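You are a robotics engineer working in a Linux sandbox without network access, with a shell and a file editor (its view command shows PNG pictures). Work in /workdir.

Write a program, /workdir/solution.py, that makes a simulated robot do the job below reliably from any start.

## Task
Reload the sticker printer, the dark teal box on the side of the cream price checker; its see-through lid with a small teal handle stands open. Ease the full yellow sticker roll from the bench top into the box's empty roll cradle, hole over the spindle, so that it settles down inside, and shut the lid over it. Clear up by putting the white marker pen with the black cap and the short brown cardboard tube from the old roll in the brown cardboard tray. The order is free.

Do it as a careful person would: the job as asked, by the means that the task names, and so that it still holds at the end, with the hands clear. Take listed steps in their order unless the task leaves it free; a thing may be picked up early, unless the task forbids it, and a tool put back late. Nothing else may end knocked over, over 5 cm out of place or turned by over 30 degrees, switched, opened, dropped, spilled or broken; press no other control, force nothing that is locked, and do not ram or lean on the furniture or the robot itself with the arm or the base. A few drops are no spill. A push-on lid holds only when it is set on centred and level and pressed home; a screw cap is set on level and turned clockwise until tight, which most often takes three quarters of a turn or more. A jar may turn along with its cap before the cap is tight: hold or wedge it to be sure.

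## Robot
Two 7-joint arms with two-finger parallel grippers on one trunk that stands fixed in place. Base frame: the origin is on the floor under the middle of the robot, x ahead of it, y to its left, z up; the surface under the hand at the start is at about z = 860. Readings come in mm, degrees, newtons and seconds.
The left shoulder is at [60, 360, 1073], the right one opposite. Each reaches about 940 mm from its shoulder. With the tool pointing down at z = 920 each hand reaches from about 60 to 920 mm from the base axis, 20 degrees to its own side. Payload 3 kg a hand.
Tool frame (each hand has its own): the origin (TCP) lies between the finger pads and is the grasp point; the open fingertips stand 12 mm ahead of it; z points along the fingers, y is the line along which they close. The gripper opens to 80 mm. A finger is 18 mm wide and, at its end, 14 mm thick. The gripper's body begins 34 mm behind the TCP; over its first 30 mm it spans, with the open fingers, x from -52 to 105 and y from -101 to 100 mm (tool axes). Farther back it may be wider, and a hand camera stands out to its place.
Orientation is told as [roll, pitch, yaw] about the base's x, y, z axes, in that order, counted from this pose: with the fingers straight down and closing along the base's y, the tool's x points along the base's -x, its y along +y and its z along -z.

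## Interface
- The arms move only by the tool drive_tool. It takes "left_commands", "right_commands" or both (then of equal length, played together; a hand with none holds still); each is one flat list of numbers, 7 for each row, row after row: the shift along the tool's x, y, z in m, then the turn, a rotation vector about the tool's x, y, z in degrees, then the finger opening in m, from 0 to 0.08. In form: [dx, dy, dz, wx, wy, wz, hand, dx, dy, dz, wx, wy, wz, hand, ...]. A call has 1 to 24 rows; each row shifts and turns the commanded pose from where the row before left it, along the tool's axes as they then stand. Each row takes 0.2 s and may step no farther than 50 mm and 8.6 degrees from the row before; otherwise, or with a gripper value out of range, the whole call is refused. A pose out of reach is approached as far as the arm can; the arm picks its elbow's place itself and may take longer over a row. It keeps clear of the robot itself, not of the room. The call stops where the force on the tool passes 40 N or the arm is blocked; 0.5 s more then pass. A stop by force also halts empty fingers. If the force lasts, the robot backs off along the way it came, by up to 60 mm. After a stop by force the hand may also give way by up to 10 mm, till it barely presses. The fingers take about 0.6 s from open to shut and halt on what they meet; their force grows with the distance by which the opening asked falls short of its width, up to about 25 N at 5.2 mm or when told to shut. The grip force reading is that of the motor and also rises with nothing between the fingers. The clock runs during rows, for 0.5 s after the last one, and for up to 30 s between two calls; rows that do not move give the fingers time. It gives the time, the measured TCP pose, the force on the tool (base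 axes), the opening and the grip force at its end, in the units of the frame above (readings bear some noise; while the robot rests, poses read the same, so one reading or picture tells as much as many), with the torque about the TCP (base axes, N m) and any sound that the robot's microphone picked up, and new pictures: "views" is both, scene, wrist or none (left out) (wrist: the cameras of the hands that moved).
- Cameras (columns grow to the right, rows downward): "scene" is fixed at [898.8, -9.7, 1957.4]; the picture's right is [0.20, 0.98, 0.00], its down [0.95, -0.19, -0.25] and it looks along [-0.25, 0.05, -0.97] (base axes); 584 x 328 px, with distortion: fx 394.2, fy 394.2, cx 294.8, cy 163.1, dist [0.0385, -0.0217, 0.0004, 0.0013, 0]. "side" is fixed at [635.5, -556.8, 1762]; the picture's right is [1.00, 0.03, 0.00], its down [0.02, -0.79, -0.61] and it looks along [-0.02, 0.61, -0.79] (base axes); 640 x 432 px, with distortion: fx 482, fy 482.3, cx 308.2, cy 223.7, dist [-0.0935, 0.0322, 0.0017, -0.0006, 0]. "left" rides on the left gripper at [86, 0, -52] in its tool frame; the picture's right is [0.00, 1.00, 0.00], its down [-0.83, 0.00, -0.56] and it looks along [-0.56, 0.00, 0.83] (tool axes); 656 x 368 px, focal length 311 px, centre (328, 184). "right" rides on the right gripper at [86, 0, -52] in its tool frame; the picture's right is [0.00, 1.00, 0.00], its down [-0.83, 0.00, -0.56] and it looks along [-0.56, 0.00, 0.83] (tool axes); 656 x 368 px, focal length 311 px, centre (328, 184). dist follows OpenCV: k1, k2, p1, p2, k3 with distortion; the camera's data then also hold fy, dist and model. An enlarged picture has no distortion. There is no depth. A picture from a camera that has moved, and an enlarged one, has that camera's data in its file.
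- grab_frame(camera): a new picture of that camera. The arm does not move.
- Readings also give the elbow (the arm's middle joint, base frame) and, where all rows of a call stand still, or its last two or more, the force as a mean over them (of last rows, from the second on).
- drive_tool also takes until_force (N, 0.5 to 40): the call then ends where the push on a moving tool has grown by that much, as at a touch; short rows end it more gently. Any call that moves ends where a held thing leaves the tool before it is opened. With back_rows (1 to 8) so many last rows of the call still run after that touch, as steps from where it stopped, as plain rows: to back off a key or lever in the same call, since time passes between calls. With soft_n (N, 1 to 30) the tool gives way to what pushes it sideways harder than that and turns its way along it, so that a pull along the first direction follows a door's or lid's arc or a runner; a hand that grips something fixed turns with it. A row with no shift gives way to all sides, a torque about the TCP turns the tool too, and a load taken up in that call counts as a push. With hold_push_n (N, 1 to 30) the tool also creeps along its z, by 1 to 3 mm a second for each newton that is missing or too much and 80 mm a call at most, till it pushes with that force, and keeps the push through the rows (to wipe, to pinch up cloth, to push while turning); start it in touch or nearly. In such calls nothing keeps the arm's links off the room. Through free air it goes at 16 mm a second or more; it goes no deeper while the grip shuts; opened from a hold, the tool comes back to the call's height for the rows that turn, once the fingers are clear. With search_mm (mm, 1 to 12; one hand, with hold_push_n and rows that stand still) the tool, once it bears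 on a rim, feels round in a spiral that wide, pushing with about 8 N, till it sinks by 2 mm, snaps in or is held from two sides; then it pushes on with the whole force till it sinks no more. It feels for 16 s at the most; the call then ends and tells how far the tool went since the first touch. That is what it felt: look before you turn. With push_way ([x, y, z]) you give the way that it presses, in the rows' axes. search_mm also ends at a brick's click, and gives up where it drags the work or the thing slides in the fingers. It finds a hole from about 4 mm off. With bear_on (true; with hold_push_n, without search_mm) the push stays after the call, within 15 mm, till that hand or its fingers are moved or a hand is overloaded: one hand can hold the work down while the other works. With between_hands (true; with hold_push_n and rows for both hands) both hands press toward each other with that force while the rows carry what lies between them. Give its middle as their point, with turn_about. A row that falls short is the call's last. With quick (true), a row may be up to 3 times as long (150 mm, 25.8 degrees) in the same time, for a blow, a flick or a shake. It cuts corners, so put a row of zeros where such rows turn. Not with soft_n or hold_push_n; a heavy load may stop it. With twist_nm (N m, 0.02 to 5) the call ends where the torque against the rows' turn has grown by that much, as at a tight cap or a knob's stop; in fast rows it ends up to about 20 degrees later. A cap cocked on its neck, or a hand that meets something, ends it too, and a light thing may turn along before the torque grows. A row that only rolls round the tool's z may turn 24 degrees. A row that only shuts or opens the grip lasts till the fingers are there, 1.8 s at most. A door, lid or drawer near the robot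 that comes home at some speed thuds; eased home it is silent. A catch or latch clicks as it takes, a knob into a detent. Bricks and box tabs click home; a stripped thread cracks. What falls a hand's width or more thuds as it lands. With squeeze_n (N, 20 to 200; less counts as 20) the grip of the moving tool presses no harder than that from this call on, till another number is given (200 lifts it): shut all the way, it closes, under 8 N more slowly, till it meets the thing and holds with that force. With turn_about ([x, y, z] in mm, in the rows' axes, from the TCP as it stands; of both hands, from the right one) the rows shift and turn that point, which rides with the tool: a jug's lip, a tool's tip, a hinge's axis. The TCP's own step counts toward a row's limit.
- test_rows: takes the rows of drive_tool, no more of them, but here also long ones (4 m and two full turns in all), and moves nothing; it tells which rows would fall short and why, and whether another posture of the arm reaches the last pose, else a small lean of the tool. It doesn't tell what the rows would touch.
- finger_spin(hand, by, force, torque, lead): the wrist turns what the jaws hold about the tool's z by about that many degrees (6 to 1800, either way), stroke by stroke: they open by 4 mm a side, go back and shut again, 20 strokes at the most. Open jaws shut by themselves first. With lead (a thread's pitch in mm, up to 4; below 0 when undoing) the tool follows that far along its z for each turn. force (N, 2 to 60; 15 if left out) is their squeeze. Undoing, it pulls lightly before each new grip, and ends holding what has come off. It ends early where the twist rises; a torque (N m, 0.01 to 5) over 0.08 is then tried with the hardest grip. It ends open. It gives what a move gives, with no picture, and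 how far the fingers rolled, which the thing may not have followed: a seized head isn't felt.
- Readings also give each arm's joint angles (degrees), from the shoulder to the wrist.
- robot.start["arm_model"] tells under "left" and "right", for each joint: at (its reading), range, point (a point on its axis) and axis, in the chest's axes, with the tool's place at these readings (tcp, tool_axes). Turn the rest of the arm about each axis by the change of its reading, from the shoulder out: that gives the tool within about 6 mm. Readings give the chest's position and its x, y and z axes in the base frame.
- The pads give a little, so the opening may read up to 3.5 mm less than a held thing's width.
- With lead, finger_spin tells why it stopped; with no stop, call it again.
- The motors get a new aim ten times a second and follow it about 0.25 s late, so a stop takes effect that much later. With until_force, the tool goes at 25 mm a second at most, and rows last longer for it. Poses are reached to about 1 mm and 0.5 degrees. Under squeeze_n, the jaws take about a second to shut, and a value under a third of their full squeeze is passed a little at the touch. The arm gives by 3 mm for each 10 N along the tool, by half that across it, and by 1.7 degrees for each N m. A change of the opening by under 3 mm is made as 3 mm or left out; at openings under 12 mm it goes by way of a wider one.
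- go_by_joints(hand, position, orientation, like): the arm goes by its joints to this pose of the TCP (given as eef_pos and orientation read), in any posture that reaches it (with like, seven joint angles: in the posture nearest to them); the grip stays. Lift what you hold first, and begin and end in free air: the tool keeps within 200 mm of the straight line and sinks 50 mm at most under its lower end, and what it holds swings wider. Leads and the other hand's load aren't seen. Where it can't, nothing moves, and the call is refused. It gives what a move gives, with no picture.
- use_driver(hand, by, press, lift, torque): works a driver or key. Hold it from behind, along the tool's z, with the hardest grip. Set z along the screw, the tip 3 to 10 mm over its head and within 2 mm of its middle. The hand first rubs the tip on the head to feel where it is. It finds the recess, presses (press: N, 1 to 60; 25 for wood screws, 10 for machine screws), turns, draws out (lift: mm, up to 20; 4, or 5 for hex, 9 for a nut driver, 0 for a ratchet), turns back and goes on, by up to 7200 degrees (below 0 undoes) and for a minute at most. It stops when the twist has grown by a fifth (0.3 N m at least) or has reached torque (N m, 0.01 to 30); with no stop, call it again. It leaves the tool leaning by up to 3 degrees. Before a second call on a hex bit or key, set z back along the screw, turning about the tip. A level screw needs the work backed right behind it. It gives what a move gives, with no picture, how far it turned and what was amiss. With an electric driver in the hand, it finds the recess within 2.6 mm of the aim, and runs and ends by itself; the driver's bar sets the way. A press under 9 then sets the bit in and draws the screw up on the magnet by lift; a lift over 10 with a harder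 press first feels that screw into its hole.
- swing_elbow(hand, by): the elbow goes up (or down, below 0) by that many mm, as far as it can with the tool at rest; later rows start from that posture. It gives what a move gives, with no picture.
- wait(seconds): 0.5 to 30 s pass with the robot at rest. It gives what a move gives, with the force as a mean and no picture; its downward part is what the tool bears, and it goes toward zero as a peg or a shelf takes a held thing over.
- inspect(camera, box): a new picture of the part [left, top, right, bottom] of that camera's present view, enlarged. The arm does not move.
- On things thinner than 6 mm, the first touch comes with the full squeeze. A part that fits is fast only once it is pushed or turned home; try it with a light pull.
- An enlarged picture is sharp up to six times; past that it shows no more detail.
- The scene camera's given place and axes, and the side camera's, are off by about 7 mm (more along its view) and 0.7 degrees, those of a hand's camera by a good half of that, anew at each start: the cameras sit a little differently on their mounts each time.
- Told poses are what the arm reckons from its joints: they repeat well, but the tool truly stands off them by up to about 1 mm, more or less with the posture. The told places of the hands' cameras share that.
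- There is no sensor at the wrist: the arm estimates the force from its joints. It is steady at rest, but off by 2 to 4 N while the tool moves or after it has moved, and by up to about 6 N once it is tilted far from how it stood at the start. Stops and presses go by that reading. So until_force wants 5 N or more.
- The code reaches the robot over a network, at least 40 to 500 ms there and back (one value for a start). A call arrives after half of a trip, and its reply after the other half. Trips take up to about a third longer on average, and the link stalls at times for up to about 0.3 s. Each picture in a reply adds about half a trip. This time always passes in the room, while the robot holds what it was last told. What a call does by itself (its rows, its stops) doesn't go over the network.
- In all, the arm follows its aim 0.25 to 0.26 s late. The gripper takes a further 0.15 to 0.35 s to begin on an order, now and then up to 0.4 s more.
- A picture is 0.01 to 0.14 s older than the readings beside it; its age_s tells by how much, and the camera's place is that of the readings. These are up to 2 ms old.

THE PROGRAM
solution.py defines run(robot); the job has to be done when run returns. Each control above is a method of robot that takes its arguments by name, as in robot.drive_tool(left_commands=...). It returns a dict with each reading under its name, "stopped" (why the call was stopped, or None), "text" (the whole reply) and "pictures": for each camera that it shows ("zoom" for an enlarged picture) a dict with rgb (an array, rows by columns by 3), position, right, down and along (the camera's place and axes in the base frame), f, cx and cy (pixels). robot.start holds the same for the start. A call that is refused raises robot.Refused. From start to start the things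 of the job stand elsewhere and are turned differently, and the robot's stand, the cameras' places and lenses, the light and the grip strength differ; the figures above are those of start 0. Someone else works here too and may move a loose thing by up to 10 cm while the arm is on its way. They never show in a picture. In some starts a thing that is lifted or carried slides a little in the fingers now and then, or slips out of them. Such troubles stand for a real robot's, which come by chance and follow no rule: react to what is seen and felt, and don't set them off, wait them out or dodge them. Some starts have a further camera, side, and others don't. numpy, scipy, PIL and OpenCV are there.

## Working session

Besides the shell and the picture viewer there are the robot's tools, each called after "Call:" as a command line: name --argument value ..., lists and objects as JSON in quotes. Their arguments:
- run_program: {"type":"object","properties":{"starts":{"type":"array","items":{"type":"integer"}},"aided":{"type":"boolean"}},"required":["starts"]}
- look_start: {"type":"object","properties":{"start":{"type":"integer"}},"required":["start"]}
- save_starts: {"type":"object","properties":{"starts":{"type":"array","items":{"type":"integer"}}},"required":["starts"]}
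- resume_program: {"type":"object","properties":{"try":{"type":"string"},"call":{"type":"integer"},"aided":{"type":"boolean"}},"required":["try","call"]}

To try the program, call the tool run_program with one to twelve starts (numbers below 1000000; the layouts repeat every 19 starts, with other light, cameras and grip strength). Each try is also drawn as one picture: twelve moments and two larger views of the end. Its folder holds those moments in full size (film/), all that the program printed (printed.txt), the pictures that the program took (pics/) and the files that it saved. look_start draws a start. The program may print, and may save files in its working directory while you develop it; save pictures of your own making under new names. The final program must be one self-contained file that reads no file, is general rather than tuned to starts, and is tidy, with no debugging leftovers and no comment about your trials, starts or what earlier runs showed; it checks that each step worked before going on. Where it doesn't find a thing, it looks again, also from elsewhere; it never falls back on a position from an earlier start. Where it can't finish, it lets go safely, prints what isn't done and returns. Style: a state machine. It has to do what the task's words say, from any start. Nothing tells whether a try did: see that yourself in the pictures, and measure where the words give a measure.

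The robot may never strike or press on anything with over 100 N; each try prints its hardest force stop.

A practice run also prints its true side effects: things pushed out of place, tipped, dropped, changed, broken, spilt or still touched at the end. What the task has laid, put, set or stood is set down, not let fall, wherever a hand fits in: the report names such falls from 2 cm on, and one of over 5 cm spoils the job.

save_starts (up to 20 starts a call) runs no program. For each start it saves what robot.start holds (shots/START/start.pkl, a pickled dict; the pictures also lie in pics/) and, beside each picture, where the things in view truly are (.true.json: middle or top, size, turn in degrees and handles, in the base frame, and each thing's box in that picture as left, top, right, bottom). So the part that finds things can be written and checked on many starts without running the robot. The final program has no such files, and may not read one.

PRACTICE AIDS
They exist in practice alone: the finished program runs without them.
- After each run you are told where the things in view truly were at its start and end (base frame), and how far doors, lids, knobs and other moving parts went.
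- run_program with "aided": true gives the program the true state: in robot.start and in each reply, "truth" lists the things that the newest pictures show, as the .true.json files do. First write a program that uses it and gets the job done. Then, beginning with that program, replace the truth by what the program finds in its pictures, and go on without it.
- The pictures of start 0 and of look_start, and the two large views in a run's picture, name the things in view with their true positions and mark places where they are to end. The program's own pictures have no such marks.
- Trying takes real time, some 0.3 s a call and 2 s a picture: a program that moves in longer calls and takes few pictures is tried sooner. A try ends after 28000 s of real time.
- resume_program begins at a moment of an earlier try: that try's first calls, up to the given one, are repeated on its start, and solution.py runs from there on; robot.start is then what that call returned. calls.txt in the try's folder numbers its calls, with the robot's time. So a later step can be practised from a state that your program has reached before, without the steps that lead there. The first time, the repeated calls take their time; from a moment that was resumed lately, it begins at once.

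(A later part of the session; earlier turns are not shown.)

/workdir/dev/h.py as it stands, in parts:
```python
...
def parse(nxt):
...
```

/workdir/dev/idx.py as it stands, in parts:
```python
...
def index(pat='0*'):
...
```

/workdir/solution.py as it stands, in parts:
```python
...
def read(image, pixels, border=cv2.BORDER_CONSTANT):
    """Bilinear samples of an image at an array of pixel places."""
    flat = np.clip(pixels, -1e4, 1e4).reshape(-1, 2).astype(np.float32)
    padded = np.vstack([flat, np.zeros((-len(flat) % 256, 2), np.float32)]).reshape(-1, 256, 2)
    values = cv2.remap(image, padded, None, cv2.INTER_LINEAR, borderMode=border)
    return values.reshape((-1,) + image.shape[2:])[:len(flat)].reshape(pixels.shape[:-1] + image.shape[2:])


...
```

View /workdir/dev/v.png

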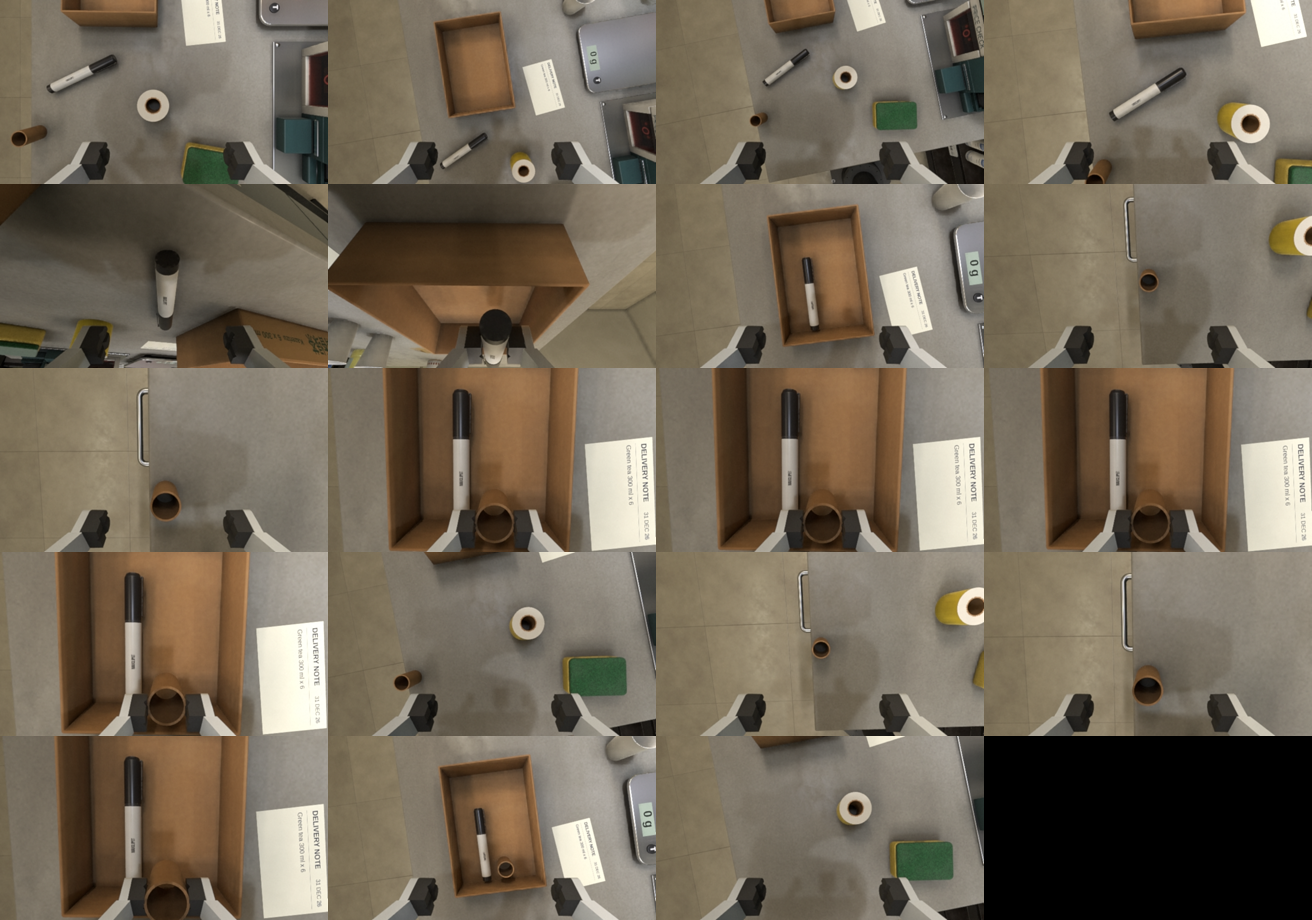

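View /workdir/runs/031_start410/film.png

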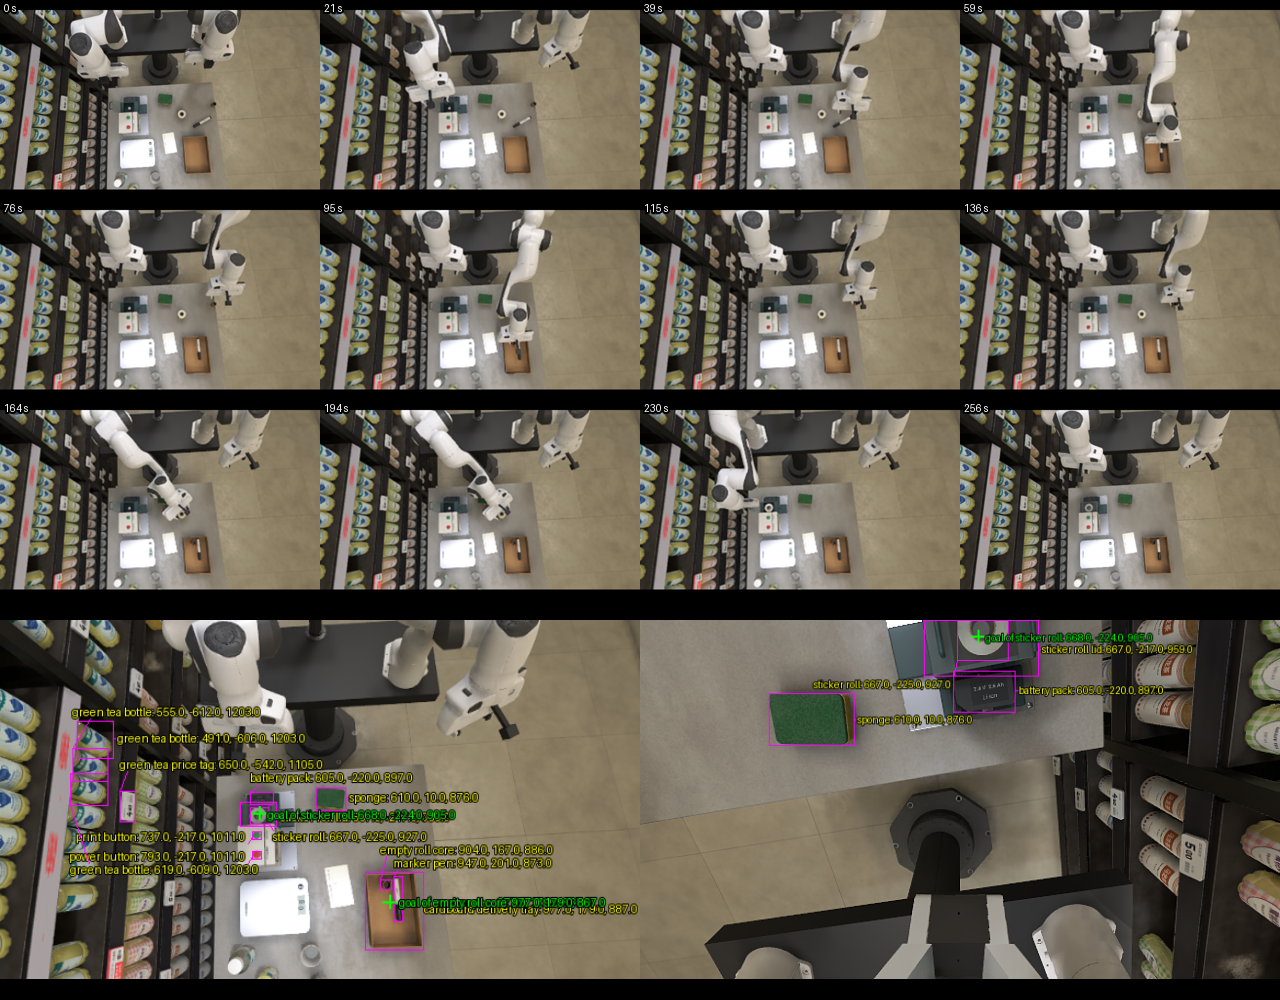

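```bash
cd /workdir/runs/031_start410/pics; ls | grep left.png | tail -4 | tr '\n' ' '; python3 -c "
from PIL import Image
import glob
n=sorted(glob.glob('*_left.png'))
a,b='062_left.png',n[n.index('094_left.png')+1]
im=Image.new('RGB',(960,480))
for i,p in enumerate((a,b)): im.paste(Image.open(p).crop((250,208,410,368)).resize((480,480),Image.LANCZOS),(480*i,0))
im.save('/workdir/dev/v.png')"; cd /workdir; cmp solution.py dev/good_028.py && echo "final = tested file"; grep -nE "open\(|pickle|truth|_log|start [0-9]|trial(s)? [0-9]|TODO" solution.py; python3 -c "import ast;ast.parse(open('solution.py').read());print('parses')"; grep -n "^import\|^from" solution.py | wc -l; grep -c "print(" solution.py
```

```text
094_left.png 104_left.png 110_left.png 135_left.png final = tested file
parses
10
3
```

View /workdir/dev/v.png

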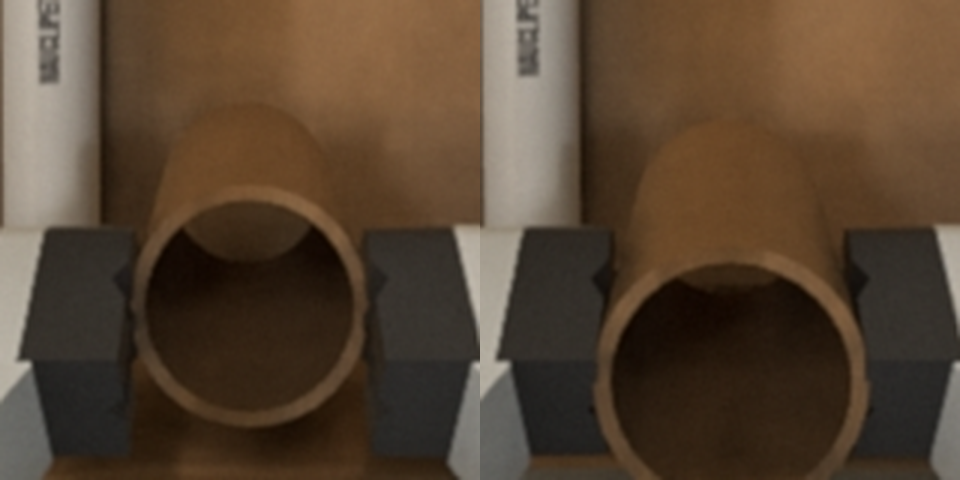

